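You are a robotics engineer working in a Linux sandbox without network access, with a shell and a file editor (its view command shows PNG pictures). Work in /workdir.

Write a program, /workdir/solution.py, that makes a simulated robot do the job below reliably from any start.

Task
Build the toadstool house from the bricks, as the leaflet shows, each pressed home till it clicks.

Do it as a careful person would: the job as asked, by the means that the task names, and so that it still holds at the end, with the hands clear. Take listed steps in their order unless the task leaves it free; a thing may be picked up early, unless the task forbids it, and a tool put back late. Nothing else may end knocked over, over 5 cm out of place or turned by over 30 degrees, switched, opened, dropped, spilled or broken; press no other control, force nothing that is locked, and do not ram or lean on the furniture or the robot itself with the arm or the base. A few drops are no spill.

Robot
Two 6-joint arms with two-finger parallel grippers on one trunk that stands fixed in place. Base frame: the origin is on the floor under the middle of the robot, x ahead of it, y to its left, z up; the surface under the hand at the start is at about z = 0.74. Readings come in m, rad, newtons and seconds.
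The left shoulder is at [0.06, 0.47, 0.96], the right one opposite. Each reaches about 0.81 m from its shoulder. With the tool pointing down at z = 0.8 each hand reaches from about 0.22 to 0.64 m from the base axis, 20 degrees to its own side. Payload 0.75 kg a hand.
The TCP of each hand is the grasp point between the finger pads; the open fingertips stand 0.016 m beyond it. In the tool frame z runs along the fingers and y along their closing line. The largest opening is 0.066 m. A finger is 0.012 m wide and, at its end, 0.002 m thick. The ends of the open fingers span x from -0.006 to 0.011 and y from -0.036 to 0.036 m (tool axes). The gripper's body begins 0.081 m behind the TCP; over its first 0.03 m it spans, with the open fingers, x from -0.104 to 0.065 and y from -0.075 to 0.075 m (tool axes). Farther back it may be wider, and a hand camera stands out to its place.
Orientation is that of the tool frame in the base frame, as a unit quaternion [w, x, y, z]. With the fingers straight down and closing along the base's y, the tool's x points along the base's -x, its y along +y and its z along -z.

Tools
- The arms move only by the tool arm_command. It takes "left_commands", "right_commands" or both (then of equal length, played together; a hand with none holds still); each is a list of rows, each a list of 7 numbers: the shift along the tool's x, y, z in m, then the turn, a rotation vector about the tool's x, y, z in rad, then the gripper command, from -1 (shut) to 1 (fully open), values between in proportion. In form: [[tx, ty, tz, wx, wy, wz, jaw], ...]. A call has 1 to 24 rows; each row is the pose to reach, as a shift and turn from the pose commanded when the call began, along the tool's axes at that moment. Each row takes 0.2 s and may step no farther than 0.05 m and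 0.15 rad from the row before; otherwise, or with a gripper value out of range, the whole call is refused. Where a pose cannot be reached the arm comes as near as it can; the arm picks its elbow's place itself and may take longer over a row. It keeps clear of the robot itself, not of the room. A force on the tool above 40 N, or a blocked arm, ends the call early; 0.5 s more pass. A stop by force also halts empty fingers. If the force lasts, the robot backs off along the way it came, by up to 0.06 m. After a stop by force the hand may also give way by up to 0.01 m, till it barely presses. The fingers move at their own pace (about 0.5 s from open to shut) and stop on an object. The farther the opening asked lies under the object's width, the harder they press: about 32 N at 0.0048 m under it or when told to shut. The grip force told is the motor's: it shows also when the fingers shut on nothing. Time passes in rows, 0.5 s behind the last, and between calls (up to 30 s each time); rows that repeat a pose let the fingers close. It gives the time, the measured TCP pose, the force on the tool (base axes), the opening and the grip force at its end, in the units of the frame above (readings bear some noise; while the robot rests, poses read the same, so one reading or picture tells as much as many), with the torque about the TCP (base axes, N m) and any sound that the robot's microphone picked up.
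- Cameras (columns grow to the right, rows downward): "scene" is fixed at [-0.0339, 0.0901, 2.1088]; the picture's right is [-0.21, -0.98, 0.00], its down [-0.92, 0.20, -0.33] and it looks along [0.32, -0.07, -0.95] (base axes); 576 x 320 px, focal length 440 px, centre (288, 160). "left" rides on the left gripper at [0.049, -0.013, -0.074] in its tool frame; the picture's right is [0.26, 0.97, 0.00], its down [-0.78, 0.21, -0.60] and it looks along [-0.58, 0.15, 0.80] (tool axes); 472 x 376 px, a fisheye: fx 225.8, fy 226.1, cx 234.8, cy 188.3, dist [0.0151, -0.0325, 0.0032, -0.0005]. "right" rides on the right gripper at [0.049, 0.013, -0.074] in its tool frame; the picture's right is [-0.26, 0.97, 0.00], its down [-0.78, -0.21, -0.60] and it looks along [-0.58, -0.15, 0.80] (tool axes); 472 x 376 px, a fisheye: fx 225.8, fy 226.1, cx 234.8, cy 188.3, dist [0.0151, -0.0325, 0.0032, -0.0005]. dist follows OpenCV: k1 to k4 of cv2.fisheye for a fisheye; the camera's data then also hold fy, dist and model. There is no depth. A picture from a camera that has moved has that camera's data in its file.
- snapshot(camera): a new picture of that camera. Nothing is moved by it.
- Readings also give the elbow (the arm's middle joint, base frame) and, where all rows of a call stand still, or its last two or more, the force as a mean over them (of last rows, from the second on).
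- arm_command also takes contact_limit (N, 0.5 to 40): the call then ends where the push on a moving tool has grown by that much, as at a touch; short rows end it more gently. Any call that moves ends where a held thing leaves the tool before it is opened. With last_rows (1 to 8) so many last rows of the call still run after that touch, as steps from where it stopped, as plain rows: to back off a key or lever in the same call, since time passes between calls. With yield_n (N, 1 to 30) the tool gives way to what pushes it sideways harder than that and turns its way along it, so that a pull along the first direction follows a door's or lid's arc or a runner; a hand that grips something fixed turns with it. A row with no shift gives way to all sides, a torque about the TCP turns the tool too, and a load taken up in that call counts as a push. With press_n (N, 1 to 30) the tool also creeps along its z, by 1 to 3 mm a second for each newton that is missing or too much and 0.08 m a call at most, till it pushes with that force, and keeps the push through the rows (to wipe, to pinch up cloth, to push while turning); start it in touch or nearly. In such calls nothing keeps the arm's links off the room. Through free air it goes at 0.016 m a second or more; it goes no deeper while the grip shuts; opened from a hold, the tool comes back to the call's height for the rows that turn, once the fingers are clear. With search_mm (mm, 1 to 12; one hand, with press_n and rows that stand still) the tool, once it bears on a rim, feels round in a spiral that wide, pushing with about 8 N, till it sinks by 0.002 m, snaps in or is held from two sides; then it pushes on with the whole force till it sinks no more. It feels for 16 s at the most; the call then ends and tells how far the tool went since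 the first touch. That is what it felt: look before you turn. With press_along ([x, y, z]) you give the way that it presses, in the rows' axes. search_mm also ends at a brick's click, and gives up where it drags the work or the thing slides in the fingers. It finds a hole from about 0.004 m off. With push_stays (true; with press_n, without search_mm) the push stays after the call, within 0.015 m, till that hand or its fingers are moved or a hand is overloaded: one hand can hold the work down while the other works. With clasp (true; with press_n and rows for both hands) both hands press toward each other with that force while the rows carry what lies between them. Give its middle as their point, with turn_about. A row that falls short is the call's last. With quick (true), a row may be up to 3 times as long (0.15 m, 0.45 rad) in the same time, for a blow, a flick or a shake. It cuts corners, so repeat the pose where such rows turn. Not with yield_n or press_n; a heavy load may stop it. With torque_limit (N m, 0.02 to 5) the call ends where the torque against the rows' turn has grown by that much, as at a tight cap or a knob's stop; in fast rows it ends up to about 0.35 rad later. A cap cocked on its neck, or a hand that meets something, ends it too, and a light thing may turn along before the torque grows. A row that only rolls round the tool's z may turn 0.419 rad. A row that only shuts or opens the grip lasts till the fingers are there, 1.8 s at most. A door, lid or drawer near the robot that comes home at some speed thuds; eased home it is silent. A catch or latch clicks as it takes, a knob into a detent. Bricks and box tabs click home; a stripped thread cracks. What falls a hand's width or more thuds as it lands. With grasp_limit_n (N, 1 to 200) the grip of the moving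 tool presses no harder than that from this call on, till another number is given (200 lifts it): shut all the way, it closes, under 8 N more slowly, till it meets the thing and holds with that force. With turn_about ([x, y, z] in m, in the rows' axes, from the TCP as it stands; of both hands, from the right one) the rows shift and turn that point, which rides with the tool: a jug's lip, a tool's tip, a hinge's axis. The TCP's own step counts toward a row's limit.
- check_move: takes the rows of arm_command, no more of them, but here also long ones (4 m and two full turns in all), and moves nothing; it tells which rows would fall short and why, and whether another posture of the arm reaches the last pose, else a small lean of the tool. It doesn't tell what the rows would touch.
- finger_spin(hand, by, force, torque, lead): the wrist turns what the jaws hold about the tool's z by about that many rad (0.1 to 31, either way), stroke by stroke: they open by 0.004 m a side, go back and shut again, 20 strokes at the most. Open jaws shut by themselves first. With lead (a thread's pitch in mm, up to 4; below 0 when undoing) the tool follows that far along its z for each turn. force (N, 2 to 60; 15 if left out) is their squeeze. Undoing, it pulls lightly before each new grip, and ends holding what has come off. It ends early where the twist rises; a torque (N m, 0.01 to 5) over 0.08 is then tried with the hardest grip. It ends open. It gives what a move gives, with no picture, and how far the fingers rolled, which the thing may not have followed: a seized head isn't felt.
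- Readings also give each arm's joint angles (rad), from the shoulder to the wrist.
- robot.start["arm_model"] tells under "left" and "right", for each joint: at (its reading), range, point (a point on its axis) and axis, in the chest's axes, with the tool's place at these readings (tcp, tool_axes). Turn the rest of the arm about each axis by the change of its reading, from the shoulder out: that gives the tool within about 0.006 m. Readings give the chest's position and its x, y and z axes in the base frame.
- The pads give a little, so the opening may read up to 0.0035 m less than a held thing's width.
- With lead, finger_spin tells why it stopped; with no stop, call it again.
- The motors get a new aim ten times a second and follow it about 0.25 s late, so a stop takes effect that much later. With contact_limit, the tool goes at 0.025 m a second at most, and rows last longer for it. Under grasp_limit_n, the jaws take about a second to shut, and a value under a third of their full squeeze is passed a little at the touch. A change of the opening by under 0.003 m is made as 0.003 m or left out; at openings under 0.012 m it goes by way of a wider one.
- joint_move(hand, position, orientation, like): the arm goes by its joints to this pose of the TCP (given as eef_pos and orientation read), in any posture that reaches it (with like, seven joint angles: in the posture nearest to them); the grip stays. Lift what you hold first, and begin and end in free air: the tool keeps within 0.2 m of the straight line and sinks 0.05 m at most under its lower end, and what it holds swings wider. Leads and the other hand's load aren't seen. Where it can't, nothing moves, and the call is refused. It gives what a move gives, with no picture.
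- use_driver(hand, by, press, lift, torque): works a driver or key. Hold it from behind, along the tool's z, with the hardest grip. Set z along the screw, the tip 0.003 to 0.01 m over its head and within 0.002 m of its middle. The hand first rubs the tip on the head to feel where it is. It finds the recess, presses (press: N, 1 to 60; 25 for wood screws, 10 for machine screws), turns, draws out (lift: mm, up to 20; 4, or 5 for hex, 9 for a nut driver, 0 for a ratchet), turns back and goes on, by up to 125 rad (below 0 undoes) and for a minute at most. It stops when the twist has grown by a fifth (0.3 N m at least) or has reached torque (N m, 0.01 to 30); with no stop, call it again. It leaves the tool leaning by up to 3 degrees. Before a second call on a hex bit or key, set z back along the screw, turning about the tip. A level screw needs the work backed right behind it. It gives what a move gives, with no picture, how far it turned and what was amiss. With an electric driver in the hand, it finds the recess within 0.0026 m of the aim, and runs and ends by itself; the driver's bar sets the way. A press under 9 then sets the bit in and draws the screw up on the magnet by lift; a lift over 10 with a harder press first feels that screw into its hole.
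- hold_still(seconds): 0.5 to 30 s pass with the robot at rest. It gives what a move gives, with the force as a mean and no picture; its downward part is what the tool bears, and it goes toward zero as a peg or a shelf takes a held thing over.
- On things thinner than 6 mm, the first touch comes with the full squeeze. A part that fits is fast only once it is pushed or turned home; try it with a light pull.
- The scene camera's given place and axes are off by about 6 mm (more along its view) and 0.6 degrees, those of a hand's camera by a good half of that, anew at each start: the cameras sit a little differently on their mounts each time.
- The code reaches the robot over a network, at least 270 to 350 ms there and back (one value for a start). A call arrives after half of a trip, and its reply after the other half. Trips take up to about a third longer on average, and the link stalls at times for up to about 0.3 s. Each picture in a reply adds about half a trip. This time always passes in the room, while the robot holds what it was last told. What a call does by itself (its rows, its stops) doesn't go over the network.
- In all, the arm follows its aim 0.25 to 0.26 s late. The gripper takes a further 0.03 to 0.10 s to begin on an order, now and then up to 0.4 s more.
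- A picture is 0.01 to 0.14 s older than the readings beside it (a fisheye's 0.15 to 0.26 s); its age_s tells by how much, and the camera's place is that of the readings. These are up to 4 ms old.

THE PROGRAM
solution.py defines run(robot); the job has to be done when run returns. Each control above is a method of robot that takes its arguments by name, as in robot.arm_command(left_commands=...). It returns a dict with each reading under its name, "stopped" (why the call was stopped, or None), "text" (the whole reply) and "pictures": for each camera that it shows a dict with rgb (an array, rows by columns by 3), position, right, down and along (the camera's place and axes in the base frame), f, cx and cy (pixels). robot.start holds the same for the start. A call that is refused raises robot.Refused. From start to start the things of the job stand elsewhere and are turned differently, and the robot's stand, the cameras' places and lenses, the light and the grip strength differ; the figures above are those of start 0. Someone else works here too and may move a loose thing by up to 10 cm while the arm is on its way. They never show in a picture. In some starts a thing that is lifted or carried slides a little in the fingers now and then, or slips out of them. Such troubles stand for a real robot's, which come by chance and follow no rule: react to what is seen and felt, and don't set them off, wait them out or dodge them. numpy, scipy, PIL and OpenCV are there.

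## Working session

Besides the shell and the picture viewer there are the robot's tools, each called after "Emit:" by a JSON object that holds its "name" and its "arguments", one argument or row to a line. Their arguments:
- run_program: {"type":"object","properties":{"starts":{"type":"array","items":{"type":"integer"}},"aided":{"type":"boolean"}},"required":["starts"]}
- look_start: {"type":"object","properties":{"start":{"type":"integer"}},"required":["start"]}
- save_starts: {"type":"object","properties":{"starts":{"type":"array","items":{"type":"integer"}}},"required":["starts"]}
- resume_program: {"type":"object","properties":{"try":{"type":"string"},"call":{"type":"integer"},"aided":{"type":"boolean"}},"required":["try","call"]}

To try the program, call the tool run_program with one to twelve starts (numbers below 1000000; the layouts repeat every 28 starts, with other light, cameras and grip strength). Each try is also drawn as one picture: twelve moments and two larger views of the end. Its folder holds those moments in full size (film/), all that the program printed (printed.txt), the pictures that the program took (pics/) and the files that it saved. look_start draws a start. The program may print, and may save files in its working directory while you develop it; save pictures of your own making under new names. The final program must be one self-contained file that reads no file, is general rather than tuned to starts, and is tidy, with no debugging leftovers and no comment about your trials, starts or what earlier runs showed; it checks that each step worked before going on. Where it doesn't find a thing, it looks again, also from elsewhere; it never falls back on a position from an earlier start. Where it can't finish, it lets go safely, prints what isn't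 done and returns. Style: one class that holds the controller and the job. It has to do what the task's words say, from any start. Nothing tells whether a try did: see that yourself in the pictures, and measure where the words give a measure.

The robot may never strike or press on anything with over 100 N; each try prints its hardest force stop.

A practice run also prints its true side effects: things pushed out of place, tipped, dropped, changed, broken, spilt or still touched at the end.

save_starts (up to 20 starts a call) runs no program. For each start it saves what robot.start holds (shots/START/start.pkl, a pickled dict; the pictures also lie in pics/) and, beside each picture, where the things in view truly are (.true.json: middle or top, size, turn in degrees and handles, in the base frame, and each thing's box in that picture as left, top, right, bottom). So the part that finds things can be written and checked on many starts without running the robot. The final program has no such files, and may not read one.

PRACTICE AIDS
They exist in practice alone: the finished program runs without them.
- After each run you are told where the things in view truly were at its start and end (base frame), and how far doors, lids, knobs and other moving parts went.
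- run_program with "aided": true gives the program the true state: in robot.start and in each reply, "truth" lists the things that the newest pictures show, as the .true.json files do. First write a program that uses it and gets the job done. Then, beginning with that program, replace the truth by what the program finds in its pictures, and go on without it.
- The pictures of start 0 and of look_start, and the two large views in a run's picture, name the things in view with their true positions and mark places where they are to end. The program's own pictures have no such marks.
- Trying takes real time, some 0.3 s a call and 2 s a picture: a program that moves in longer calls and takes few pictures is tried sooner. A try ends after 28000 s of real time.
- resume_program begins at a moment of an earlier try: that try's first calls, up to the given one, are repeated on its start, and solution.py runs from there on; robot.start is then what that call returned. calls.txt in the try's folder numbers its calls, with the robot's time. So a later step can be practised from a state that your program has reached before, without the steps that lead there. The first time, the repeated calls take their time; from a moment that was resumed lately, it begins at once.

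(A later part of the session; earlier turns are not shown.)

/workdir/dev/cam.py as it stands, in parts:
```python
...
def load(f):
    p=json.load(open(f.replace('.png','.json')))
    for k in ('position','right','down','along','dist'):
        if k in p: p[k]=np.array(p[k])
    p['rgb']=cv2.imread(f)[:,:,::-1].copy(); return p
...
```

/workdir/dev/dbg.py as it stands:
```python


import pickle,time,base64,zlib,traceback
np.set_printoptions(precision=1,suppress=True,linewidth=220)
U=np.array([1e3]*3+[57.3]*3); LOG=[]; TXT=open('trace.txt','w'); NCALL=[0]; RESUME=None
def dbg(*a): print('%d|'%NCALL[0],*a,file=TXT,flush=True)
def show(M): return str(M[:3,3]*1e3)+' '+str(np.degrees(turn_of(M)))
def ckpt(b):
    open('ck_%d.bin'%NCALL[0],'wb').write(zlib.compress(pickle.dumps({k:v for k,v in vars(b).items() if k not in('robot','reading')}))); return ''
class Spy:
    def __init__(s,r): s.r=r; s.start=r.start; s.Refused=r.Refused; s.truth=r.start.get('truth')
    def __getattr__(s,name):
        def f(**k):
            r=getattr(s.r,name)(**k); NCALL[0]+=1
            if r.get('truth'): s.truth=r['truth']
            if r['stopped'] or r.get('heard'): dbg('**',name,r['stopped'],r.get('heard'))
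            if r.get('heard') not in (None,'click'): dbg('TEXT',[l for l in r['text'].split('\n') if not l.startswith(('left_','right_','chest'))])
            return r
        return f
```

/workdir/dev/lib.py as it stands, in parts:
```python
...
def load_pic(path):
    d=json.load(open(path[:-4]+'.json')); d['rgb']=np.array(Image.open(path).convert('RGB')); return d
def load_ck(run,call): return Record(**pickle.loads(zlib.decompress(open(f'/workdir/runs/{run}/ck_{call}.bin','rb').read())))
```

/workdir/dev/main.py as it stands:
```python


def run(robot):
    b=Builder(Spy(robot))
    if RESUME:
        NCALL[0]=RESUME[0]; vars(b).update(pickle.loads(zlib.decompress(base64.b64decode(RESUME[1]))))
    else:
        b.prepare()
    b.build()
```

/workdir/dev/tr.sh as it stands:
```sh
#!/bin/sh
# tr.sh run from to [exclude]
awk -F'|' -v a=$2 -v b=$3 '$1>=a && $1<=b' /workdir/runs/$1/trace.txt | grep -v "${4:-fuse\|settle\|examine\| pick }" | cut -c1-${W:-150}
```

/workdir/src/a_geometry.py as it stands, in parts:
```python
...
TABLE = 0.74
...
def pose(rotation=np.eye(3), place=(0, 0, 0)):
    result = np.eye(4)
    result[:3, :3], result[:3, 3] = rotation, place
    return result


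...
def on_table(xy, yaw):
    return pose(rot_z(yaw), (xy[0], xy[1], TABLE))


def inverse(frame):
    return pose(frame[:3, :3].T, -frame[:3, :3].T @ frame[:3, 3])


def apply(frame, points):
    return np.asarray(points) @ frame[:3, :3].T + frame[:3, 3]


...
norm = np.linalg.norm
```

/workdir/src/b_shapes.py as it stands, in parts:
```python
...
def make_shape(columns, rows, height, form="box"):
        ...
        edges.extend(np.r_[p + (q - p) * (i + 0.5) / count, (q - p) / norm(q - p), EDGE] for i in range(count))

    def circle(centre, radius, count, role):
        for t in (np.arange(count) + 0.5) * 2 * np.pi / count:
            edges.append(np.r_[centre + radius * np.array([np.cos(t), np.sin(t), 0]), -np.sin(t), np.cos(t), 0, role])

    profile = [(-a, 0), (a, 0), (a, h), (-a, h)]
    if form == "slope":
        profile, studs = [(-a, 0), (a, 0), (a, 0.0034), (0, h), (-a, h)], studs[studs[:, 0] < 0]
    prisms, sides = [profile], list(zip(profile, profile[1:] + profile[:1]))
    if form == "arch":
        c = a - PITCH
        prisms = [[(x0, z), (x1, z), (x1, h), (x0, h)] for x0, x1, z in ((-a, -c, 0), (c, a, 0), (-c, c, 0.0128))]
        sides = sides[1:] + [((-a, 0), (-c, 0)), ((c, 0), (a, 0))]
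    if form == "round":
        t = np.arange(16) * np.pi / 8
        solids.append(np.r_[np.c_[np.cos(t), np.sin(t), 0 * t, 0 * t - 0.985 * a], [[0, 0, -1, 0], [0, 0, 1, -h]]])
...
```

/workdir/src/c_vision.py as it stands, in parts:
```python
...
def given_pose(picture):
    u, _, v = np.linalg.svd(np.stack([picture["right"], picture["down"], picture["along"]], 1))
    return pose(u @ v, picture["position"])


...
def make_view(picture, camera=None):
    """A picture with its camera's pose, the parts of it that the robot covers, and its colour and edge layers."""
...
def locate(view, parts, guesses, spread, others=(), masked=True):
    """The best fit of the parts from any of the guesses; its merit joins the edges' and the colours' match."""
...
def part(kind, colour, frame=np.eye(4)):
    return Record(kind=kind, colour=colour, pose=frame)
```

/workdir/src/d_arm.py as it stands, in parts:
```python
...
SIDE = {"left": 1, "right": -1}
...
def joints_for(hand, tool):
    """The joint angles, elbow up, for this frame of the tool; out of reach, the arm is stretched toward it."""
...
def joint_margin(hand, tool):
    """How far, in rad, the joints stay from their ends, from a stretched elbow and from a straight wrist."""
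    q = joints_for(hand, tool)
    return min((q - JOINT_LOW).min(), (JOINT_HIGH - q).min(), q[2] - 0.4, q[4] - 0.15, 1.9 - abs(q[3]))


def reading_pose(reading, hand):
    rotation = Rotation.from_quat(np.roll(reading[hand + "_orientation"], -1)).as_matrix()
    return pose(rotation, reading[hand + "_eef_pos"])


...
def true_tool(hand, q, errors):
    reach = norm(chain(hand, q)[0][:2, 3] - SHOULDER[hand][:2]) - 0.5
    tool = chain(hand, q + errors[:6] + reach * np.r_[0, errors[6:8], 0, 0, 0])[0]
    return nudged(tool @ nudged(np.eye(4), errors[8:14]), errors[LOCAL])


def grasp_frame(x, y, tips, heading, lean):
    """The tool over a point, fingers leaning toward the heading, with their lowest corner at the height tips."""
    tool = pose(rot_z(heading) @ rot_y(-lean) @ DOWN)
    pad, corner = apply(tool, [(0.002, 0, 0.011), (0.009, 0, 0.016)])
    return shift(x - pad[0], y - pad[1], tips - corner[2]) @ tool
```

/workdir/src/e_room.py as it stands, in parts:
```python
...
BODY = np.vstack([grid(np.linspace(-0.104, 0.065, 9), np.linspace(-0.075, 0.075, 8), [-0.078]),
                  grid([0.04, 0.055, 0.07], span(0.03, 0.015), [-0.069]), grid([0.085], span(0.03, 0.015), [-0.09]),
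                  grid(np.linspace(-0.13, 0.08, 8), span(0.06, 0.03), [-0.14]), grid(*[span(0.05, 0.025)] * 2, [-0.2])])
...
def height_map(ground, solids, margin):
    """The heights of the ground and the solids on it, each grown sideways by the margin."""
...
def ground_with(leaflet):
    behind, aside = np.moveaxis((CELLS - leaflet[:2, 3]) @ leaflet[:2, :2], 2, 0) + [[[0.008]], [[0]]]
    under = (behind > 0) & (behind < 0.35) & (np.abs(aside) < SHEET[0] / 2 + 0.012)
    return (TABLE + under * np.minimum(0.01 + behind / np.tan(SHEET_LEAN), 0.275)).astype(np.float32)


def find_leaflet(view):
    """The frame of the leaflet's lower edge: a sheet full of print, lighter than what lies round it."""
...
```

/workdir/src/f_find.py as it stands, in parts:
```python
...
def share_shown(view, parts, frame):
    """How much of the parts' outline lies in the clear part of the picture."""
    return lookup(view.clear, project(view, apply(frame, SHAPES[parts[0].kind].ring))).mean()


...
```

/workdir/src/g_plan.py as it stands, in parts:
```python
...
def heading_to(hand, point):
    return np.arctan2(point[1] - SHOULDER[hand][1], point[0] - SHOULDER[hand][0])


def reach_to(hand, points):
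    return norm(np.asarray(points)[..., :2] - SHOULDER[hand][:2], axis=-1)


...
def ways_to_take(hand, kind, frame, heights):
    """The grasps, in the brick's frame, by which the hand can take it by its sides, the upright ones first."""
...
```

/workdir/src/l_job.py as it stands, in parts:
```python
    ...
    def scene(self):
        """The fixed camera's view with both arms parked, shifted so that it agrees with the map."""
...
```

View /tmp/m.png

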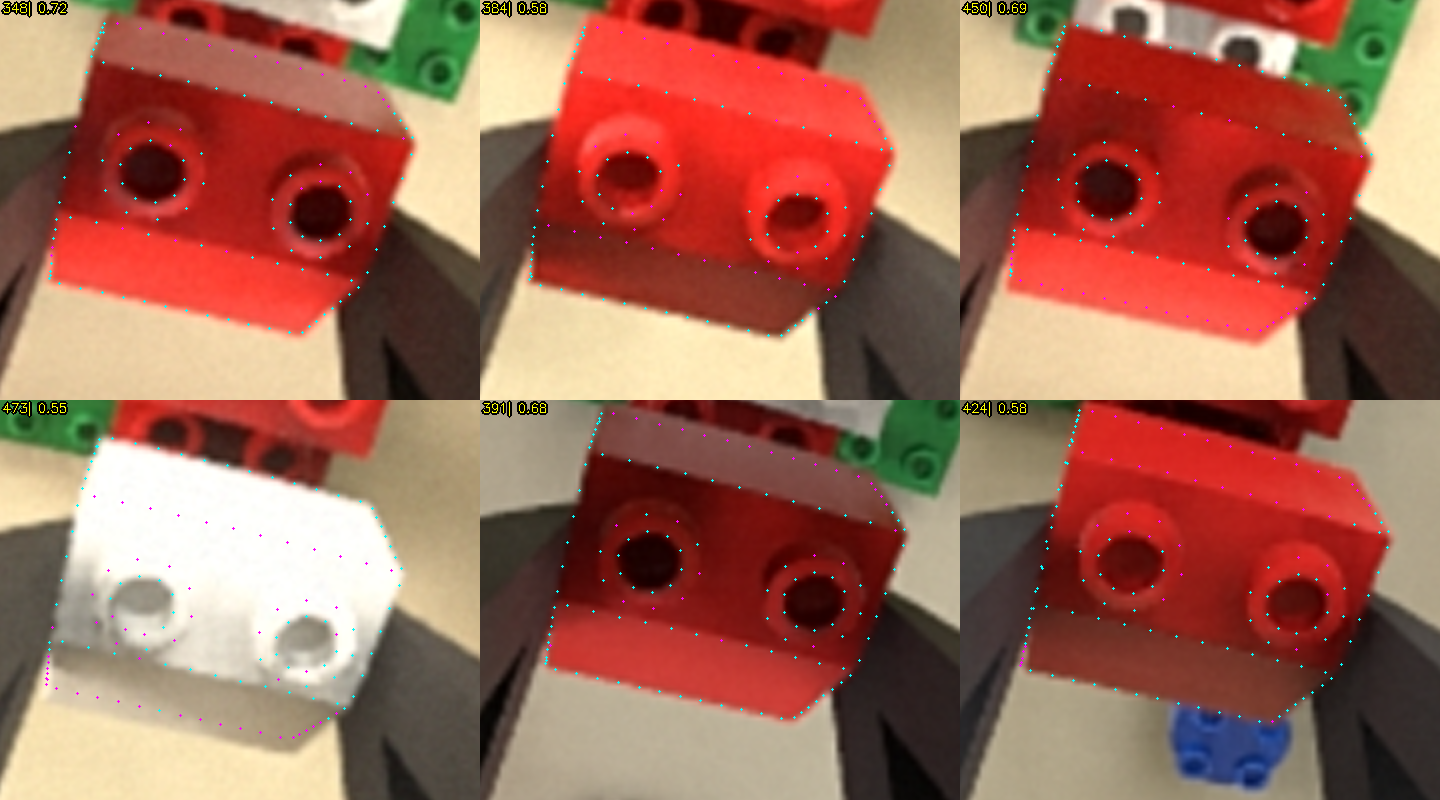

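```bash
cd /workdir && cat >> dev/lib.py <<'E'
def pics_of(run):
    snaps=[int(l.split()[0]) for l in open(f'/workdir/runs/{run}/calls.txt') if 'snapshot' in l]
    pics=[p for p in sorted(glob.glob(f'/workdir/runs/{run}/pics/*.png'),key=lambda p:int(p.split('/')[-1].split('_')[0])) if not p.split('/')[-1].startswith('000_')]
    return dict(zip(snaps,pics))
def cks(run): return sorted(int(f.split('_')[-1][:-4]) for f in glob.glob(f'/workdir/runs/{run}/ck_*'))
E
cat > /tmp/a.py <<'E'
exec(open('/workdir/dev/lib.py').read())
data=[]
for run in ['015_start22','015_start12','015_start20','015_start1','015_start11']:
    P=pics_of(run); b=load_ck(run,cks(run)[0]); s=0;k=0
    for l in open(f'runs/{run}/trace.txt'):
        w=l.split()
        if w[1]=='STEP': s=w[4]=='slope'; col=w[3]; k=0
        if s and w[1]=='held' and k<2:
            k+=1; f=P[int(w[0][:-1])]; hand=f.split('_')[-1][:-4]; v=make_view(load_pic(f)); data.append((v,v.pose@inverse(b.arms[hand].mount),col))
src=open('src/b_shapes.py').read()
for lip,tx in [(3.4,0),(4.2,0),(4.8,0),(5.4,0),(6,0),(6.4,0),(7,0),(4.8,0.4),(4.8,-0.4),(5.4,-0.4)]:
    exec(src.replace('(a, 0.0034), (0, h)','(a, %f), (%f, h)'%(lip/1e3,tx/1e3)))
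    R=[]
    for v,tool,col in data:
        g=tool@inverse(grasp_frame(0,0,0.0075,np.pi,0)); g2=tool@inverse(grasp_frame(0,0,0.0075,0,0))
        fit=max([locate(v,[part('slope',col)],[x],(0.003,0.001,0.003,0.02,0.1,0.02),masked=False) for x in (g,g2)],key=lambda f:f.match)
        R.append((fit.match,np.degrees(np.arcsin(tool[:3,0]@fit.pose[:3,2]))))
    R=np.array(R); print(lip,tx,'%.3f tilt %.2f sd %.2f'%(R[:,0].mean(),R[:,1].mean(),R[:,1].std()),len(R))
E
export OMP_NUM_THREADS=1 OPENBLAS_NUM_THREADS=1; python /tmp/a.py
```

```text
3.4 0 0.608 tilt 2.54 sd 2.10 34
4.2 0 0.636 tilt 2.64 sd 1.39 34
4.8 0 0.650 tilt 2.39 sd 1.01 34
5.4 0 0.674 tilt 1.89 sd 1.24 34
6 0 0.690 tilt 1.24 sd 1.29 34
6.4 0 0.698 tilt 0.83 sd 1.23 34
7 0 0.701 tilt 0.43 sd 1.34 34
4.8 0.4 0.602 tilt 2.04 sd 1.29 34
4.8 -0.4 0.643 tilt 2.20 sd 0.88 34
5.4 -0.4 0.658 tilt 1.74 sd 1.21 34
```

```bash
cd /workdir && export OMP_NUM_THREADS=1 OPENBLAS_NUM_THREADS=1; python - <<'E'
s=open('/tmp/a.py').read()
s=s.replace("[(3.4,0),(4.2,0),(4.8,0),(5.4,0),(6,0),(6.4,0),(7,0),(4.8,0.4),(4.8,-0.4),(5.4,-0.4)]","[(6.4,-0.3),(6.4,0),(7,-0.3),(7,0),(7.7,0),(7.7,-0.3),(8.4,0)]")
s=s.replace("print(lip,tx,","print(lip,tx,'med %.2f'%np.median(R[:,1]),")
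s+='''
# table views
T=[]
for run in ['015_start22','015_start12','015_start20','015_start1','015_start11']:
    P=pics_of(run); b=load_ck(run,cks(run)[0]); 
    for c,f in P.items():
        if c<cks(run)[0] and 'scene' not in f:
            v=make_view(load_pic(f)); hand=f.split('_')[-1][:-4]
            st=pickle.load(open(f'shots/{run.split("start")[1]}/start.pkl','rb')); nominal=inverse(reading_pose(st,hand))@given_pose(st['pictures'][hand])
            q=joints_for(hand,v.pose@inverse(nominal)); v.pose=true_tool(hand,q,b.state[b.arms[hand].slots])@b.arms[hand].mount
            for t in b.things:
                fr=on_table(b.state[t.slots[:2]],b.state[t.slots[2]])
                if t.parts[0].kind=='slope' and t.parts[0].colour=='red' and norm(fr[:3,3]-v.pose[:3,3])<0.28 and share_shown(v,t.parts,fr)>0.95: T.append((v,t.parts,fr))
for lip in (2.5,3.4,4.8,6.4,7,7.7,8.4):
    exec(src.replace('(a, 0.0034), (0, h)','(a, %f), (0, h)'%(lip/1e3)))
    print(lip,len(T),np.mean([locate(v,p,[fr],[0.01,0.01,0.003,0.02,0.02,0.1]).match for v,p,fr in T]).round(3))
'''
open('/tmp/b.py','w').write(s)
E
python /tmp/b.py
```

```text
6.4 -0.3 med 0.57 0.677 tilt 0.83 sd 1.13 34
6.4 0 med 0.56 0.698 tilt 0.83 sd 1.23 34
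7 -0.3 med 0.05 0.671 tilt 0.50 sd 1.43 34
7 0 med 0.01 0.701 tilt 0.43 sd 1.34 34
7.7 0 med -0.68 0.687 tilt -0.19 sd 1.46 34
7.7 -0.3 med -0.65 0.644 tilt -0.18 sd 1.45 34
8.4 0 med -1.44 0.638 tilt -0.78 sd 1.52 34
2.5 20 0.679
3.4 20 0.689
4.8 20 0.694
6.4 20 0.704
7 20 0.703
7.7 20 0.703
8.4 20 0.692
```

```bash
cd /workdir && export OMP_NUM_THREADS=1 OPENBLAS_NUM_THREADS=1; sed -i 's/(a, 0.0034), (0, h)/(a, 0.0067), (0, h)/' src/b_shapes.py; cat dev/p1.py
```

```text
exec(open('dev/lib.py').read())
U=np.array([1e3]*3+[57.3]*3); ALL=pickle.load(open('dev/layouts.pkl','rb'))
def dbg(*a):
    if VERB: print(*a)
VERB=len(sys.argv)==2
class Dry(Builder):
    """Planner only: motions are teleports."""
    def survey(s,near=None): pass
    def missing(s): return []
    def pick(s,hand,brick,grasp): s.forget(brick); brick.held=inverse(grasp); s.arms[hand].load=brick; return True
    def put_down(s,hand,spot): b=s.arms[hand].load; s.put(b,spot); s.things.append(b); s.arms[hand].load=None; s.n[0]+=1
    def slide(s,hand,thing,goal,touch,opening): s.n[1+(thing is s.house)]+=1; s.d+=(thing is s.house)*norm(gap(goal,s.where(thing))[:2]); s.put(thing,goal)
    def fit_on(s,*a): pass
    def let_go(s,hand): s.arms[hand].load=None
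for st in map(int,sys.argv[1:]):
    start=pickle.load(open(f'shots/{st}/start.pkl','rb')); b=Dry(Record(start=start)); b.n=[0,0,0]; b.d=0; t0=time.time()
    b.leaflet=find_leaflet(make_view(start['pictures']['scene'])); b.ground=ground_with(b.leaflet); T=list(ALL[st]); rng=np.random.default_rng(st)
    for s_ in STEPS:
        if sum(t[:2]==(s_.colour,s_.kind) for t in T)<sum(alike(s_,x) for x in STEPS):
            while True:
                xy=np.array([t[2] for t in T]); p=xy[rng.integers(len(xy))]*0.5+xy[rng.integers(len(xy))]*0.5+rng.normal(0,0.02,2)
                if all(norm(p-t[2])>0.035+norm(SHAPES[t[1]].half) for t in T): break
            T.append((s_.colour,s_.kind,p,rng.uniform(0,6)))
    for c,k,xy,yaw in T:
        t=b.house if k=='base' else b.new_thing([part(k,c)],np.eye(4)); b.put(t,on_table(xy,yaw)); t.sure=True; b.things.append(t)
    b.spread+=[p for k,f in b.solids() for p in apply(f,SHAPES[k].corners)[:,:2]]
    try:
        for step in STEPS:
            for _ in range(3):
                if any(step is x for x in b.steps_left()): dbg('STEP',step.colour,step.kind); b.add_brick(step)
            if any(step is x for x in b.steps_left()): raise RuntimeError('loop '+step.kind)
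        res='ok'
    except RuntimeError as e: res=str(e)
    print(st,res,b.hand,b.where(b.house)[:2,3]*1e3,'r %.2f'%reach_to(b.hand or 'left',b.where(b.house)[:3,3]),'relay/drag/slide',b.n,'%.2f'%b.d,'t %.0f'%(time.time()-t0),flush=True)
```

```bash
cd /workdir && export OMP_NUM_THREADS=1 OPENBLAS_NUM_THREADS=1; cat > /tmp/a.py <<'E'
exec(open('dev/lib.py').read())
ALL=pickle.load(open('dev/layouts.pkl','rb'))
for st in range(28):
    start=pickle.load(open(f'shots/{st}/start.pkl','rb')); ground=ground_with(find_leaflet(make_view(start['pictures']['scene']))); T=list(ALL[st])
    for i,(c,k,xy,yaw) in enumerate(T):
        if k=='base': continue
        H=height_map(ground,[(t[1],on_table(t[2],t[3])) for j,t in enumerate(T) if j!=i],0.004); fr=on_table(xy,yaw)
        if not any(any(ways_to_take(h,k,fr,H)) for h in SIDE):
            h=min(SIDE,key=lambda h:reach_to(h,np.array(xy))); off=np.degrees((yaw-heading_to(h,xy)+np.pi/4)%(np.pi/2)-np.pi/4)
            free=any(any(ways_to_take(h,k,fr,ground)) for h in SIDE)
            print(st,c,k,np.array(xy)*1e3,h,'r %.3f off %.0f'%(reach_to(h,np.array(xy)),off),'blocked by bricks' if free else '', 'leaflet' if not free and any(any(ways_to_take(h,k,fr,ground*0+TABLE)) for h in SIDE) else '')
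for lean in (0.54,0.68,0.75,0.8,0.87):
    for tips in (0.0075,0.012):
        r=[r for r in np.arange(0.6,0.8,0.002) if joint_margin('left',grasp_frame(0.06+r,0.47,TABLE+tips,0,lean))>0]
        print(lean,tips,'%.3f'%max(r),'clear %.1f'%(1e3*(apply(grasp_frame(0,0,tips,0,lean),BODY)[:,2].min())))
E
python /tmp/a.py
```

```text
1 yellow 2x2 [620.   0.] left r 0.731 off 3  
2 white 2x2 [599.  10.] left r 0.709 off -32  
7 red slope [616. -30.] right r 0.709 off -41  
18 red 2x4 [601.  24.] left r 0.701 off 32  
18 red flat [630. 134.] left r 0.662 off 33  
24 white 2x2 [618. -68.] right r 0.688 off 43  
24 red slope [ 711. -135.] right r 0.732 off 28  
26 red flat [694. 277.] left r 0.663 off 1  
0.54 0.0075 0.700 clear 49.0
0.54 0.012 0.700 clear 53.5
0.68 0.0075 0.720 clear 35.2
0.68 0.012 0.720 clear 39.7
0.75 0.0075 0.728 clear 28.1
0.75 0.012 0.730 clear 32.6
0.8 0.0075 0.732 clear 23.0
0.8 0.012 0.734 clear 27.5
0.87 0.0075 0.738 clear 15.7
0.87 0.012 0.740 clear 20.2
```

```bash
cd /workdir && python -c "
import json,glob
d=json.load(open(sorted(glob.glob('shots/20/pics/*scene.true.json'))[0])); print(d[:2] if isinstance(d,list) else str(d)[:600])"; grep "\*\*\|STEP" runs/015_start24/trace.txt | cut -c1-60 | head -24 | tr '\n' ';'; echo;  dev/tr.sh 015_start20 620 675 "fuse\|settle\|exam\| pick\|held\|TEXT"; sed -n '262,268p' runs/015_start24/calls.txt
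```

```text
{'time_s': 0.0, 'things': [{'name': 'green base plate', 'centre': [0.396, 0.28, 0.745], 'size': [0.128, 0.096, 0.011], 'yaw': -108.0, 'tilt': 0, 'foot_top_z': [0.74, 0.751], 'box': [248, 86, 277, 120]}, {'name': 'white two-by-two brick', 'centre': [0.465, 0.029, 0.752], 'size': [0.032, 0.032, 0.023], 'yaw': -79.0, 'tilt': 0, 'foot_top_z': [0.74, 0.763], 'box': [303, 141, 314, 152]}, {'name': 'white two-by-two brick', 'centre': [0.383, -0.072, 0.752], 'size': [0.032, 0.032, 0.023], 'yaw': -105.0, 'tilt': 0, 'foot_top_z': [0.74, 0.763], 'box': [298, 174, 308, 184]}, {'name': 'yellow two-by-two b
28| STEP 1 white 2x2 60.7 ;264| ** arm_command None click;266| ** arm_command None pop;268| STEP 2 white 2x2 501.4 ;455| ** arm_command None click;459| STEP 3 yellow 2x2 840.6 ;640| ** arm_command None click;641| ** arm_command None click;645| STEP 4 yellow 2x2 1154.1 ;829| ** arm_command None click;833| STEP 5 white arch 1473.8 ;1015| ** arm_command None click;1019| STEP 6 red 2x4 1801.0 ;1121| ** arm_command None click;1125| STEP 7 red 2x4 1982.5 ;1313| ** arm_command None click;1317| STEP 8 white 2x2 2314.0 ;1396| STEP 8 white 2x2 2448.1 ;1475| STEP 8 white 2x2 2581.0 ;1557| STEP 8 white 2x2 2715.5 ;
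623| TRY 0 [ 3.5  0.9 31.5  0.7  0.4 -1. ] [0.4, 1.2, 5.5]
624| press 13 [ 4.4  1.1 27.2  0.4 -2.1  0.2] [5.7, -1.9, 14.9]
625| press 19 [ 2.4  1.8 25.   1.1 -2.4  1.8] [7.2, -3.4, 20.7]
626| ** arm_command None click, pop, pop
626| press 25 [  3.1 -14.6  -6.2   1.7  -3.9   2.9] [8.6, -3.0, 23.6]
630| STEP 16 orange round 1042.1 
648| ** arm_command None click
648| TRY 0 [ 1.9  8.4 32.6 -4.8 -5.9 -3.2] [-1.0, 0.3, 3.7]
649| press 13 [ 19.1  26.   15.1  -3.5 -14.6 -12.9] [1.7, -1.6, 9.9]
650| press 19 [ 41.   53.8  -6.5   0.4 -28.1 -22.9] [3.7, -2.0, 18.1]
651| ** arm_command None click
651| press 23 [ 51.4  63.9 -14.2   1.6 -37.2 -31.3] [4.4, -5.4, 19.2]
655| STEP 17 blue round 1084.0 
668| ** arm_command None click
668| TRY 0 [ 1.5 -8.1 31.2  1.5 -3.5  3.9] [-0.5, 1.6, 5.5]
669| ** arm_command None pop
669| press 13 [ 14.9 -44.2   9.   -7.2 -15.1  18.5] [2.2, 0.6, 9.3]
670| ** arm_command None click
670| press 19 [ 24.  -76.4  -9.1 -14.2 -24.1  32.7] [5.3, -0.3, 18.5]
262 492.0 s arm_command
263 493.5 s arm_command
264 494.9 s arm_command
265 496.1 s arm_command
266 497.7 s arm_command
267 499.3 s arm_command
268 501.4 s arm_command
```

```bash
cd /workdir && for r in 015_start20 015_start22 015_start1 015_start11 015_start12 015_start24 015_start7; do echo -n "$r: "; awk '/STEP/{s=$3} /\*\*.*click/{c=1} /press|TRY/{if(c){gsub(/\]/,"",$NF); printf "%s:%s(%s) ", s, ($2=="TRY"?"T":$3), $NF}; c=0}' runs/$r/trace.txt; echo; done; dev/tr.sh 015_start1 712 745 "fuse\|settle\|exam\| pick\|TEXT"
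```

```text
015_start20: 1:23(24.9) 2:19(18.0) 3:19(16.6) 4:19(19.9) 5:19(18.2) 6:31(32.2) 7:25(26.8) 8:25(28.9) 9:19(21.1) 10:25(28.7) 11:19(18.5) 12:19(23.5) 13:19(19.3) 14:19(22.5) 15:25(23.6) 16:T(3.7) 16:23(19.2) 17:T(5.5) 17:19(18.5) 
015_start22: 1:13(13.7) 2:13(13.7) 3:13(14.1) 4:19(20.9) 5:13(13.5) 6:19(17.3) 7:25(23.9) 8:13(14.7) 9:13(16.1) 10:19(25.5) 11:19(20.3) 12:13(13.8) 13:19(19.6) 14:13(14.6) 15:19(20.8) 16:13(13.4) 17:23(19.4) 
015_start1: 1:19(23.4) 2:13(15.1) 3:13(14.8) 4:13(14.2) 5:13(16.4) 6:19(23.6) 7:19(19.9) 8:19(24.8) 9:25(15.7) 10:25(26.5) 11:13(17.9) 12:13(13.2) 13:25(22.2) 14:19(22.1) 15:25(23.9) 16:20(23.8) 17:19(18.8) 
015_start11: 1:13(16.8) 2:20(25.9) 3:13(14.4) 4:25(27.8) 5:19(21.4) 6:13(16.4) 7:19(21.5) 8:13(16.3) 9:13(18.5) 10:13(15.0) 11:19(24.2) 
015_start12: 1:19(23.7) 2:13(13.8) 3:25(28.5) 4:13(14.1) 5:19(18.7) 6:19(19.0) 7:25(28.2) 8:13(18.7) 9:19(24.7) 10:19(23.4) 11:13(14.1) 12:13(14.2) 
015_start24: 1:13(15.7) 2:13(12.8) 3:T(11.6) 3:13(15.0) 4:13(14.4) 5:19(21.1) 6:19(19.5) 7:25(26.8) 
015_start7: 1:23(29.0) 2:23(25.9) 3:25(27.7) 4:25(29.0) 
714| TRY 0 [ 7.   9.6 22.5  5.7  1.  -3.7] [-2.2, -3.2, 6.9]
715| press 13 [ 9.4 42.6 -4.4 18.  11.2 10.3] [4.8, 4.8, 13.8]
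716| press 19 [  6.8  57.1 -14.8  25.5  22.4  23.4] [5.1, 6.6, 23.6]
717| press 23 [ 11.6  73.3 -16.   34.   30.5  33.5] [5.0, 7.7, 26.5]
719| held [-0.8  0.2 -0.8 -1.  -1.7  0.7] match 0.55 col 0.73 steady 0.21
719| sunk [-0.   0.4 -2.2 19.  16.3  4.4]
722| THUMB
734| press 20 [  4.4  32.6 -37.   16.1  17.5  15.7] [5.4, 10.3, 21.7]
```

```bash
cd /workdir; ls; wc -l src/*; cat dev/mk.sh; cat src/a_geometry* src/b_shapes*
```

```text
__pycache__
bak
dev
pics
runs
shots
solution.py
src
start0
   79 src/a_geometry.py
   81 src/b_shapes.py
  204 src/c_vision.py
   96 src/d_arm.py
   77 src/e_room.py
   71 src/f_find.py
   92 src/g_plan.py
  365 src/k_control.py
  434 src/l_job.py
 1499 total
#!/bin/sh
# mk.sh [run_dir call]
cd /workdir && cat src/[a-z]_*.py dev/dbg.py dev/main.py > solution.py
if [ -n "$2" ]; then echo "RESUME=($2,'$(base64 -w0 runs/$1/ck_$2.bin)')" >> solution.py; fi
if [ -n "$3" ]; then cat $3 >> solution.py; fi
python -m py_compile solution.py && wc solution.py
"""Builds the toadstool house of the leaflet from toy bricks with two arms and their cameras."""
from types import SimpleNamespace as Record

import cv2
import numpy as np
from scipy.spatial.transform import Rotation

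TABLE = 0.74
PITCH, BRICK_H, PLATE_H = 0.016, 0.0192, 0.0064
STUD_H, STUD_R, HOLE_R = 0.0042, 0.0047, 0.0030
WIDE = 0.066
UP = np.array([0.0, 0.0, 1.0])
DOWN = np.diag([-1.0, 1.0, -1.0])


# ---------------------------------------------------------------- rigid motions

def turn(vector):
    return Rotation.from_rotvec(vector).as_matrix()


def turn_of(matrix):
    return Rotation.from_matrix(matrix[:3, :3]).as_rotvec()


def rot_y(angle):
    c, s = np.cos(angle), np.sin(angle)
    return np.array([[c, 0, s], [0, 1, 0], [-s, 0, c]])


def rot_z(angle):
    c, s = np.cos(angle), np.sin(angle)
    return np.array([[c, -s, 0], [s, c, 0], [0, 0, 1]])


def pose(rotation=np.eye(3), place=(0, 0, 0)):
    result = np.eye(4)
    result[:3, :3], result[:3, 3] = rotation, place
    return result


def shift(x=0.0, y=0.0, z=0.0):
    return pose(place=(x, y, z))


def on_table(xy, yaw):
    return pose(rot_z(yaw), (xy[0], xy[1], TABLE))


def inverse(frame):
    return pose(frame[:3, :3].T, -frame[:3, :3].T @ frame[:3, 3])


def apply(frame, points):
    return np.asarray(points) @ frame[:3, :3].T + frame[:3, 3]


def yaw_of(frame):
    return np.arctan2(frame[1, 0], frame[0, 0])


def gap(a, b):
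    """The shift and turn that take frame b to frame a, in the axes that both are given in."""
    return np.r_[a[:3, 3] - b[:3, 3], turn_of(a[:3, :3] @ b[:3, :3].T)]


def nudged(frame, step):
    return pose(turn(step[3:]) @ frame[:3, :3], frame[:3, 3] + step[:3])


def grid(*axes):
    return np.stack(np.meshgrid(*axes, indexing="ij"), -1).reshape(-1, len(axes))


def span(half, step):
    return np.arange(-np.floor(half / step + 1e-6), np.floor(half / step + 1e-6) + 1) * step


norm = np.linalg.norm


# ---------------------------------------------------------------- the bricks' shapes

EDGE, STUD, HOLE = 0, 1, 2


def make_shape(columns, rows, height, form="box"):
    """A brick about the middle of its foot: convex solids, edge samples and skin samples."""
    a, b, h = columns * PITCH / 2 - 1e-4, rows * PITCH / 2 - 1e-4, height
    studs = grid(np.arange(columns) - (columns - 1) / 2, np.arange(rows) - (rows - 1) / 2, [0]) * PITCH + h * UP
    edges, solids = [], []

    def line(p, q):
        p, q = np.array(p), np.array(q)
        count = max(1, int(norm(q - p) / 0.0025))
        edges.extend(np.r_[p + (q - p) * (i + 0.5) / count, (q - p) / norm(q - p), EDGE] for i in range(count))

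    def circle(centre, radius, count, role):
        for t in (np.arange(count) + 0.5) * 2 * np.pi / count:
            edges.append(np.r_[centre + radius * np.array([np.cos(t), np.sin(t), 0]), -np.sin(t), np.cos(t), 0, role])

    profile = [(-a, 0), (a, 0), (a, h), (-a, h)]
    if form == "slope":
        profile, studs = [(-a, 0), (a, 0), (a, 0.0067), (0, h), (-a, h)], studs[studs[:, 0] < 0]
    prisms, sides = [profile], list(zip(profile, profile[1:] + profile[:1]))
    if form == "arch":
        c = a - PITCH
        prisms = [[(x0, z), (x1, z), (x1, h), (x0, h)] for x0, x1, z in ((-a, -c, 0), (c, a, 0), (-c, c, 0.0128))]
        sides = sides[1:] + [((-a, 0), (-c, 0)), ((c, 0), (a, 0))]
    if form == "round":
        t = np.arange(16) * np.pi / 8
        solids.append(np.r_[np.c_[np.cos(t), np.sin(t), 0 * t, 0 * t - 0.985 * a], [[0, 0, -1, 0], [0, 0, 1, -h]]])
        for z in (0, h):
            circle(z * UP, a, 40, EDGE)
    else:
        for (x0, z0), (x1, z1) in sides:
            for y in (-b, b):
                line((x0, y, z0), (x1, y, z1))
        for x, z in profile:
            line((x, -b, z), (x, b, z))
        for prism in prisms:
            planes = [[0, 1, 0, -b], [0, -1, 0, -b]]
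            for (x0, z0), (x1, z1) in zip(prism, prism[1:] + prism[:1]):
                n = np.array([z1 - z0, x0 - x1]) / np.hypot(z1 - z0, x0 - x1)
                planes.append([n[0], 0, n[1], -n @ (x0, z0)])
            solids.append(np.array(planes))
    for stud in studs:
        circle(stud + STUD_H * UP, STUD_R, 10, STUD)
        circle(stud + STUD_H * UP, HOLE_R, 10, HOLE)
    inner = grid(span(a - 0.002, 0.0045), span(b - 0.002, 0.0045), np.arange(0.002, h, 0.005))
    inner = inner[np.any([(inner @ s[:, :3].T + s[:, 3]).max(1) < -0.001 for s in solids], 0)]
    ring = grid(span(a + 0.006, 0.003), span(b + 0.006, 0.003), [0.002, h])
    beyond = norm(ring[:, :2], axis=1) - a if form == "round" else (np.abs(ring[:, :2]) - (a, b)).max(1)
    return Record(half=np.array([a, b]), height=h, studs=studs, solids=solids, edges=np.array(edges), inner=inner,
                  ring=ring[(beyond > 0.0015) & (beyond < 0.0055)], corners=grid([-a, a], [-b, b], [0, h + STUD_H]),
                  period={"slope": 2 * np.pi}.get(form, np.pi / 2 if columns == rows else np.pi))


SHAPES = {"base": make_shape(8, 6, PLATE_H), "2x2": make_shape(2, 2, BRICK_H), "2x4": make_shape(4, 2, BRICK_H),
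          "flat": make_shape(4, 2, PLATE_H), "slope": make_shape(2, 2, BRICK_H, "slope"),
          "arch": make_shape(6, 2, BRICK_H, "arch"), "round": make_shape(2, 2, BRICK_H, "round")}


def hides(shape, frame, points, eye, through=False):
    """Which points the shape hides from the eye; with through, which sight lines meet it at all."""
    points, eye = apply(inverse(frame), points), apply(inverse(frame), eye)
    way = eye - points
    first = -9.0 if through else 0.0
    hidden = np.zeros(len(points), bool)
    for planes in shape.solids:
        rate = way @ planes[:, :3].T
        rate[np.abs(rate) < 1e-12] = 1e-12
        t = -(points @ planes[:, :3].T + planes[:, 3] + (-0.001 if through else 0.0002)) / rate
        hidden |= np.where(rate < 0, t, first).max(1).clip(first) < np.where(rate > 0, t, 1).min(1)
    for part in (0.15, 0.55, 0.95):
        t = (shape.height + STUD_H * part - points[:, 2]) / np.where(np.abs(way[:, 2]) < 1e-9, 1e-9, way[:, 2])
        at = points[:, :2] + t[:, None] * way[:, :2]
        near = (t > first) & (t < 1) & (np.abs(at) < shape.half + 0.001).all(1)
        hidden[near] |= (norm(at[near, None] - shape.studs[:, :2], axis=2) < STUD_R + 0.0004).any(1)
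    return hidden
```

```bash
cd /workdir; cat src/c_vision*
```

```text
# ---------------------------------------------------------------- pictures

HUES = {"red": (0, 26), "orange": (-49, 20), "yellow": (-86, 17), "green": (-153, 35), "blue": (122, 35)}
COLOURS = list(HUES) + ["white"]


def given_pose(picture):
    u, _, v = np.linalg.svd(np.stack([picture["right"], picture["down"], picture["along"]], 1))
    return pose(u @ v, picture["position"])


def project(view, points):
    lens, local = view.lens, apply(inverse(view.pose), points)
    if "dist" not in lens:
        return local[..., :2] / local[..., 2:] * lens["f"] + (lens["cx"], lens["cy"])
    radius = np.hypot(local[..., 0], local[..., 1]) + 1e-12
    angle = np.arctan2(radius, local[..., 2])
    scale = angle * np.polyval(np.r_[lens["dist"][::-1], 1], np.minimum(angle, 1.5) ** 2) / radius
    return local[..., :2] * scale[..., None] * (lens["f"], lens["fy"]) + (lens["cx"], lens["cy"])


def unproject(view, pixels, height):
    """Where the sight lines of the pixels meet the level plane at this height."""
    lens = view.lens
    flat = (np.asarray(pixels, float) - (lens["cx"], lens["cy"])) / (lens["f"], lens.get("fy", lens["f"]))
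    way = np.concatenate([flat, np.ones_like(flat[..., :1])], -1)
    if "dist" in lens:
        angle = radius = norm(flat, axis=-1, keepdims=True) + 1e-12
        for _ in range(5):
            angle = np.minimum(radius / np.polyval(np.r_[lens["dist"][::-1], 1], angle ** 2), 1.5)
        way = np.concatenate([flat / radius * np.sin(angle), np.cos(angle)], -1)
    way = way @ view.pose[:3, :3].T
    return view.pose[:3, 3] + way * (height - view.pose[2, 3]) / np.minimum(way[..., 2:], -1e-3)


def lookup(layer, pixels):
    rows = np.clip(pixels[..., 1] + 0.5, 0, layer.shape[0] - 1).astype(int)
    return layer[rows, np.clip(pixels[..., 0] + 0.5, 0, layer.shape[1] - 1).astype(int)]


def make_view(picture, camera=None):
    """A picture with its camera's pose, the parts of it that the robot covers, and its colour and edge layers."""
    view = Record(lens=picture, pose=given_pose(picture) if camera is None else camera)
    image = view.image = cv2.GaussianBlur(picture["rgb"].astype(np.float32), (0, 0), 0.7)
    top, low = image.max(2), image.min(2)
    pixels = grid(np.arange(image.shape[1], step=4), np.arange(image.shape[0], step=4))
    floor = unproject(view, pixels, TABLE)
    plain = lookup((low > 70) & (low > 0.5 * top), pixels)
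    work = plain & (np.abs(floor[:, :2] - (0.43, 0.03)) < (0.17, 0.5)).all(1)
    table = view.table = np.median(lookup(image, pixels[work if work.sum() > 200 else plain | ~plain.any()]), 0) + 1
    dark = (top < min(105, 0.52 * table.max())) & (top - low < 14 + 0.15 * top)
    dark = cv2.morphologyEx(dark.astype(np.uint8), cv2.MORPH_OPEN, np.ones((3, 3), np.uint8))
    _, labels, stats, _ = cv2.connectedComponentsWithStats(dark)
    robot = (stats[:, 4] > 600)[labels] & (labels > 0)
    view.clear = cv2.dilate(robot.astype(np.uint8), np.ones((7, 7), np.uint8)) == 0
    view.clear[:3] = view.clear[-3:] = view.clear[:, :3] = view.clear[:, -3:] = False
    logs = np.log(image / table + 0.06)
    redness, blueness = logs[..., 0] - logs[..., 1], logs[..., 2] - logs[..., 1]
    chroma, hue = np.hypot(redness, blueness), np.degrees(np.arctan2(blueness, redness))
    strong = np.clip((chroma - 0.3) / 0.25, 0, 1)
    layers = [strong * (np.abs((hue - middle + 180) % 360 - 180) < half) for middle, half in HUES.values()]
    view.pale = (0.9 * blueness - 0.4 * redness) * (1 - strong)
    layers.append(np.clip(view.pale / 0.11, 0, 1))
    view.colours = np.stack(layers, 2).astype(np.float32)
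    gx, gy = (cv2.Sobel(image, cv2.CV_32F, *order) / 8 for order in ((1, 0), (0, 1)))
    power = (gx * gx + gy * gy).sum(2, keepdims=True)
    view.grain = np.stack([(gx * gx - gy * gy).sum(2), 2 * (gx * gy).sum(2)], 2) / (power + 5.0 ** 2)
    return view


def unhidden(view, points, solids, through=False):
    keep = np.ones(len(points), bool)
    for kind, frame in solids:
        keep[keep] = ~hides(SHAPES[kind], frame, points[keep], view.pose[:3, 3], through)
    return keep


def visible_edges(view, parts, frame, others, masked=True):
    """Rows of point, direction and role, in the frame's axes, of the parts' edges that the camera can see."""
    edges = np.vstack([np.c_[apply(p.pose, e[:, :3]), e[:, 3:6] @ p.pose[:3, :3].T, e[:, 6]]
                       for p in parts for e in [SHAPES[p.kind].edges]])
    if masked:
        edges = edges[lookup(view.clear, project(view, apply(frame, edges[:, :3])))]
    return edges[unhidden(view, apply(frame, edges[:, :3]), [(p.kind, frame @ p.pose) for p in parts] + list(others))]


def across(view, frame, edges):
    """The edge samples in the room and in the picture, and their normals there (inward on a circle)."""
    points = apply(frame, edges[:, :3])
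    pixels = project(view, points)
    along = project(view, points + 1e-4 * edges[:, 3:6] @ frame[:3, :3].T) - pixels
    return points, pixels, along[:, ::-1] * (1, -1) / (norm(along, axis=1, keepdims=True) + 1e-12)


def edge_offsets(view, pixels, normals, roles, reach):
    """How far along its normal each sample's edge lies in the picture, and how much to trust that."""
    steps = span(reach + 0.5, 0.5)
    at = (pixels[:, None] + steps[:, None] * normals[:, None]).astype(np.float32)
    profile = cv2.remap(view.image, at[..., 0], at[..., 1], cv2.INTER_LINEAR, borderMode=cv2.BORDER_REPLICATE)
    slope, steps = profile[:, 2:] - profile[:, :-2], steps[1:-1]
    signed = slope.sum(2) / np.sqrt(3) * np.where(roles == HOLE, -1, 1)[:, None]
    power = np.where(roles[:, None] == EDGE, norm(slope, axis=2), signed.clip(0))
    left, middle, right = power[:, :-2], power[:, 1:-1], power[:, 2:]
    merit = ((middle >= left) & (middle > right)) * np.sqrt(middle) * np.exp(-0.72 * (steps[1:-1] / reach) ** 2)
    best = (np.arange(len(pixels)), merit.argmax(1))
    left, middle, right = left[best], middle[best], right[best]
    offsets = steps[1:-1][best[1]] + 0.25 * (left - right) / np.minimum(left - 2 * middle + right, -1e-6)
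    return offsets.clip(-reach, reach), (merit[best] > 0) * middle ** 2 / (middle ** 2 + 8.0 ** 2)


def fit_edges(view, edges_at, frame, spread, reaches=(4, 3, 2, 2, 1.5)):
    """Moves the frame till its edges lie on those of the picture; spread is its doubt along and about its axes."""
    start, edges = frame, None
    axes = np.kron(np.eye(2), start[:3, :3])
    prior = axes @ np.diag(np.asarray(spread, float) ** -2) @ axes.T
    for index, reach in enumerate(reaches):
        edges = edges_at(frame) if index % 2 == 0 else edges
        if len(edges) < 12:
            return Record(pose=start, match=0.0, count=0, information=np.zeros((6, 6)))
        points, pixels, normals = across(view, frame, edges)
        offsets, trust = edge_offsets(view, pixels, normals, edges[:, 6], reach)
        rates = np.stack([((project(view, points + 1e-5 * d) - pixels) * normals).sum(1) * 1e5 for d in np.eye(3)], 1)
        rates = np.c_[rates, np.cross(points - frame[:3, 3], rates)]
        step = np.zeros(6)
        for power in (1, 1, 2, 2):
            weights = trust / (1 + ((offsets - rates @ step) / (0.25 * reach)) ** 2) ** power
            information = rates.T @ (rates * weights[:, None])
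            step = np.linalg.solve(information + prior, rates.T @ (weights * offsets) - prior @ gap(frame, start))
        frame = nudged(frame, step)
    match = float(np.mean(trust * (np.abs(offsets - rates @ step) < 0.8)))
    return Record(pose=frame, match=match, count=len(edges), information=information)


def colour_samples(view, parts, frame, others):
    """Points, in the frame's axes, that should show a part's colour (weight above 0) or should not (below 0)."""
    points, colours, weights = [], [], []
    solids = [(p.kind, frame @ p.pose) for p in parts]
    for index, part in enumerate(parts):
        shape = SHAPES[part.kind]
        rest = solids[:index] + solids[index + 1:] + list(others)
        inner, ring = apply(part.pose, shape.inner), apply(part.pose, shape.ring)
        inner = inner[unhidden(view, apply(frame, inner), rest)]
        ring = ring[unhidden(view, apply(frame, ring), solids + list(others), through=True)]
        for chosen, sign in ((inner, 1.0), (ring, -1.0)):
            points.append(chosen)
            colours += [COLOURS.index(part.colour)] * len(chosen)
            weights += [sign] * len(chosen)
    return np.vstack(points), np.array(colours, int), np.array(weights)


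def colour_score(view, samples, frame, moves):
    """For each shift of the frame: the share of right colour within the outline, less that just outside it."""
    points, colours, signs = samples
    pixels = project(view, apply(frame, points) + moves[:, None])
    shown = np.take_along_axis(lookup(view.colours, pixels), colours[None, :, None], 2)[..., 0]
    clear = lookup(view.clear, pixels)
    inside, outside = (((shown * clear) @ side) / np.maximum(clear @ side, 0.35 * side.sum() + 1)
                       for side in (1.0 * (signs > 0), 1.0 * (signs < 0)))
    return inside - outside


def thinned(count, most):
    return np.random.default_rng(0).permutation(count)[:most]


def search(view, parts, guess, reach, yaws, others=(), keep=2):
    """The likeliest frames within reach of the guess, turned by any of the yaws, by colour and run of the edges."""
    step = max(0.002, reach / 12)
    moves = grid(span(reach, step), span(reach, step), [0])
    blur = 0.5 * step * view.lens["f"] / norm(guess[:3, 3] - view.pose[:3, 3])
    grain = cv2.GaussianBlur(view.grain * view.clear[..., None], (0, 0), max(blur, 0.5))
    found = []
    for yaw in yaws:
        frame = pose(rot_z(yaw) @ guess[:3, :3], guess[:3, 3])
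        edges = visible_edges(view, parts, frame, others, masked=False)
        points, _, normals = across(view, frame, edges[thinned(len(edges), 260)])
        doubled = np.c_[normals[:, 0] ** 2 - normals[:, 1] ** 2, 2 * normals.prod(1)]
        score = (lookup(grain, project(view, points + moves[:, None])) * doubled).sum(2).mean(1)
        samples = colour_samples(view, parts, frame, others)
        score += 0.6 * colour_score(view, [s[thinned(len(s), 260)] for s in samples], frame, moves)
        found += [(score[i], moves[i], yaw) for i in np.argsort(-score)[:12]]
    best = []
    for _, move, yaw in sorted(found, key=lambda entry: -entry[0]):
        if len(best) < keep and all(norm(move - m) > 3 * step or abs(yaw - y) > 0.4 for m, y in best):
            best.append((move, yaw))
    return [pose(rot_z(yaw) @ guess[:3, :3], guess[:3, 3] + move) for move, yaw in best]


def locate(view, parts, guesses, spread, others=(), masked=True):
    """The best fit of the parts from any of the guesses; its merit joins the edges' and the colours' match."""
    def edges_at(frame):
        return visible_edges(view, parts, frame, others, masked)

    fits = [fit_edges(view, edges_at, guess, spread, (5, 4, 3, 3, 2, 2, 1.5)) for guess in guesses]
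    for fit in fits:
        fit.colour = colour_score(view, colour_samples(view, parts, fit.pose, others), fit.pose, np.zeros((1, 3)))[0]
        fit.merit = fit.match + 0.5 * fit.colour
    return max(fits, key=lambda fit: fit.merit)


def part(kind, colour, frame=np.eye(4)):
    return Record(kind=kind, colour=colour, pose=frame)
```

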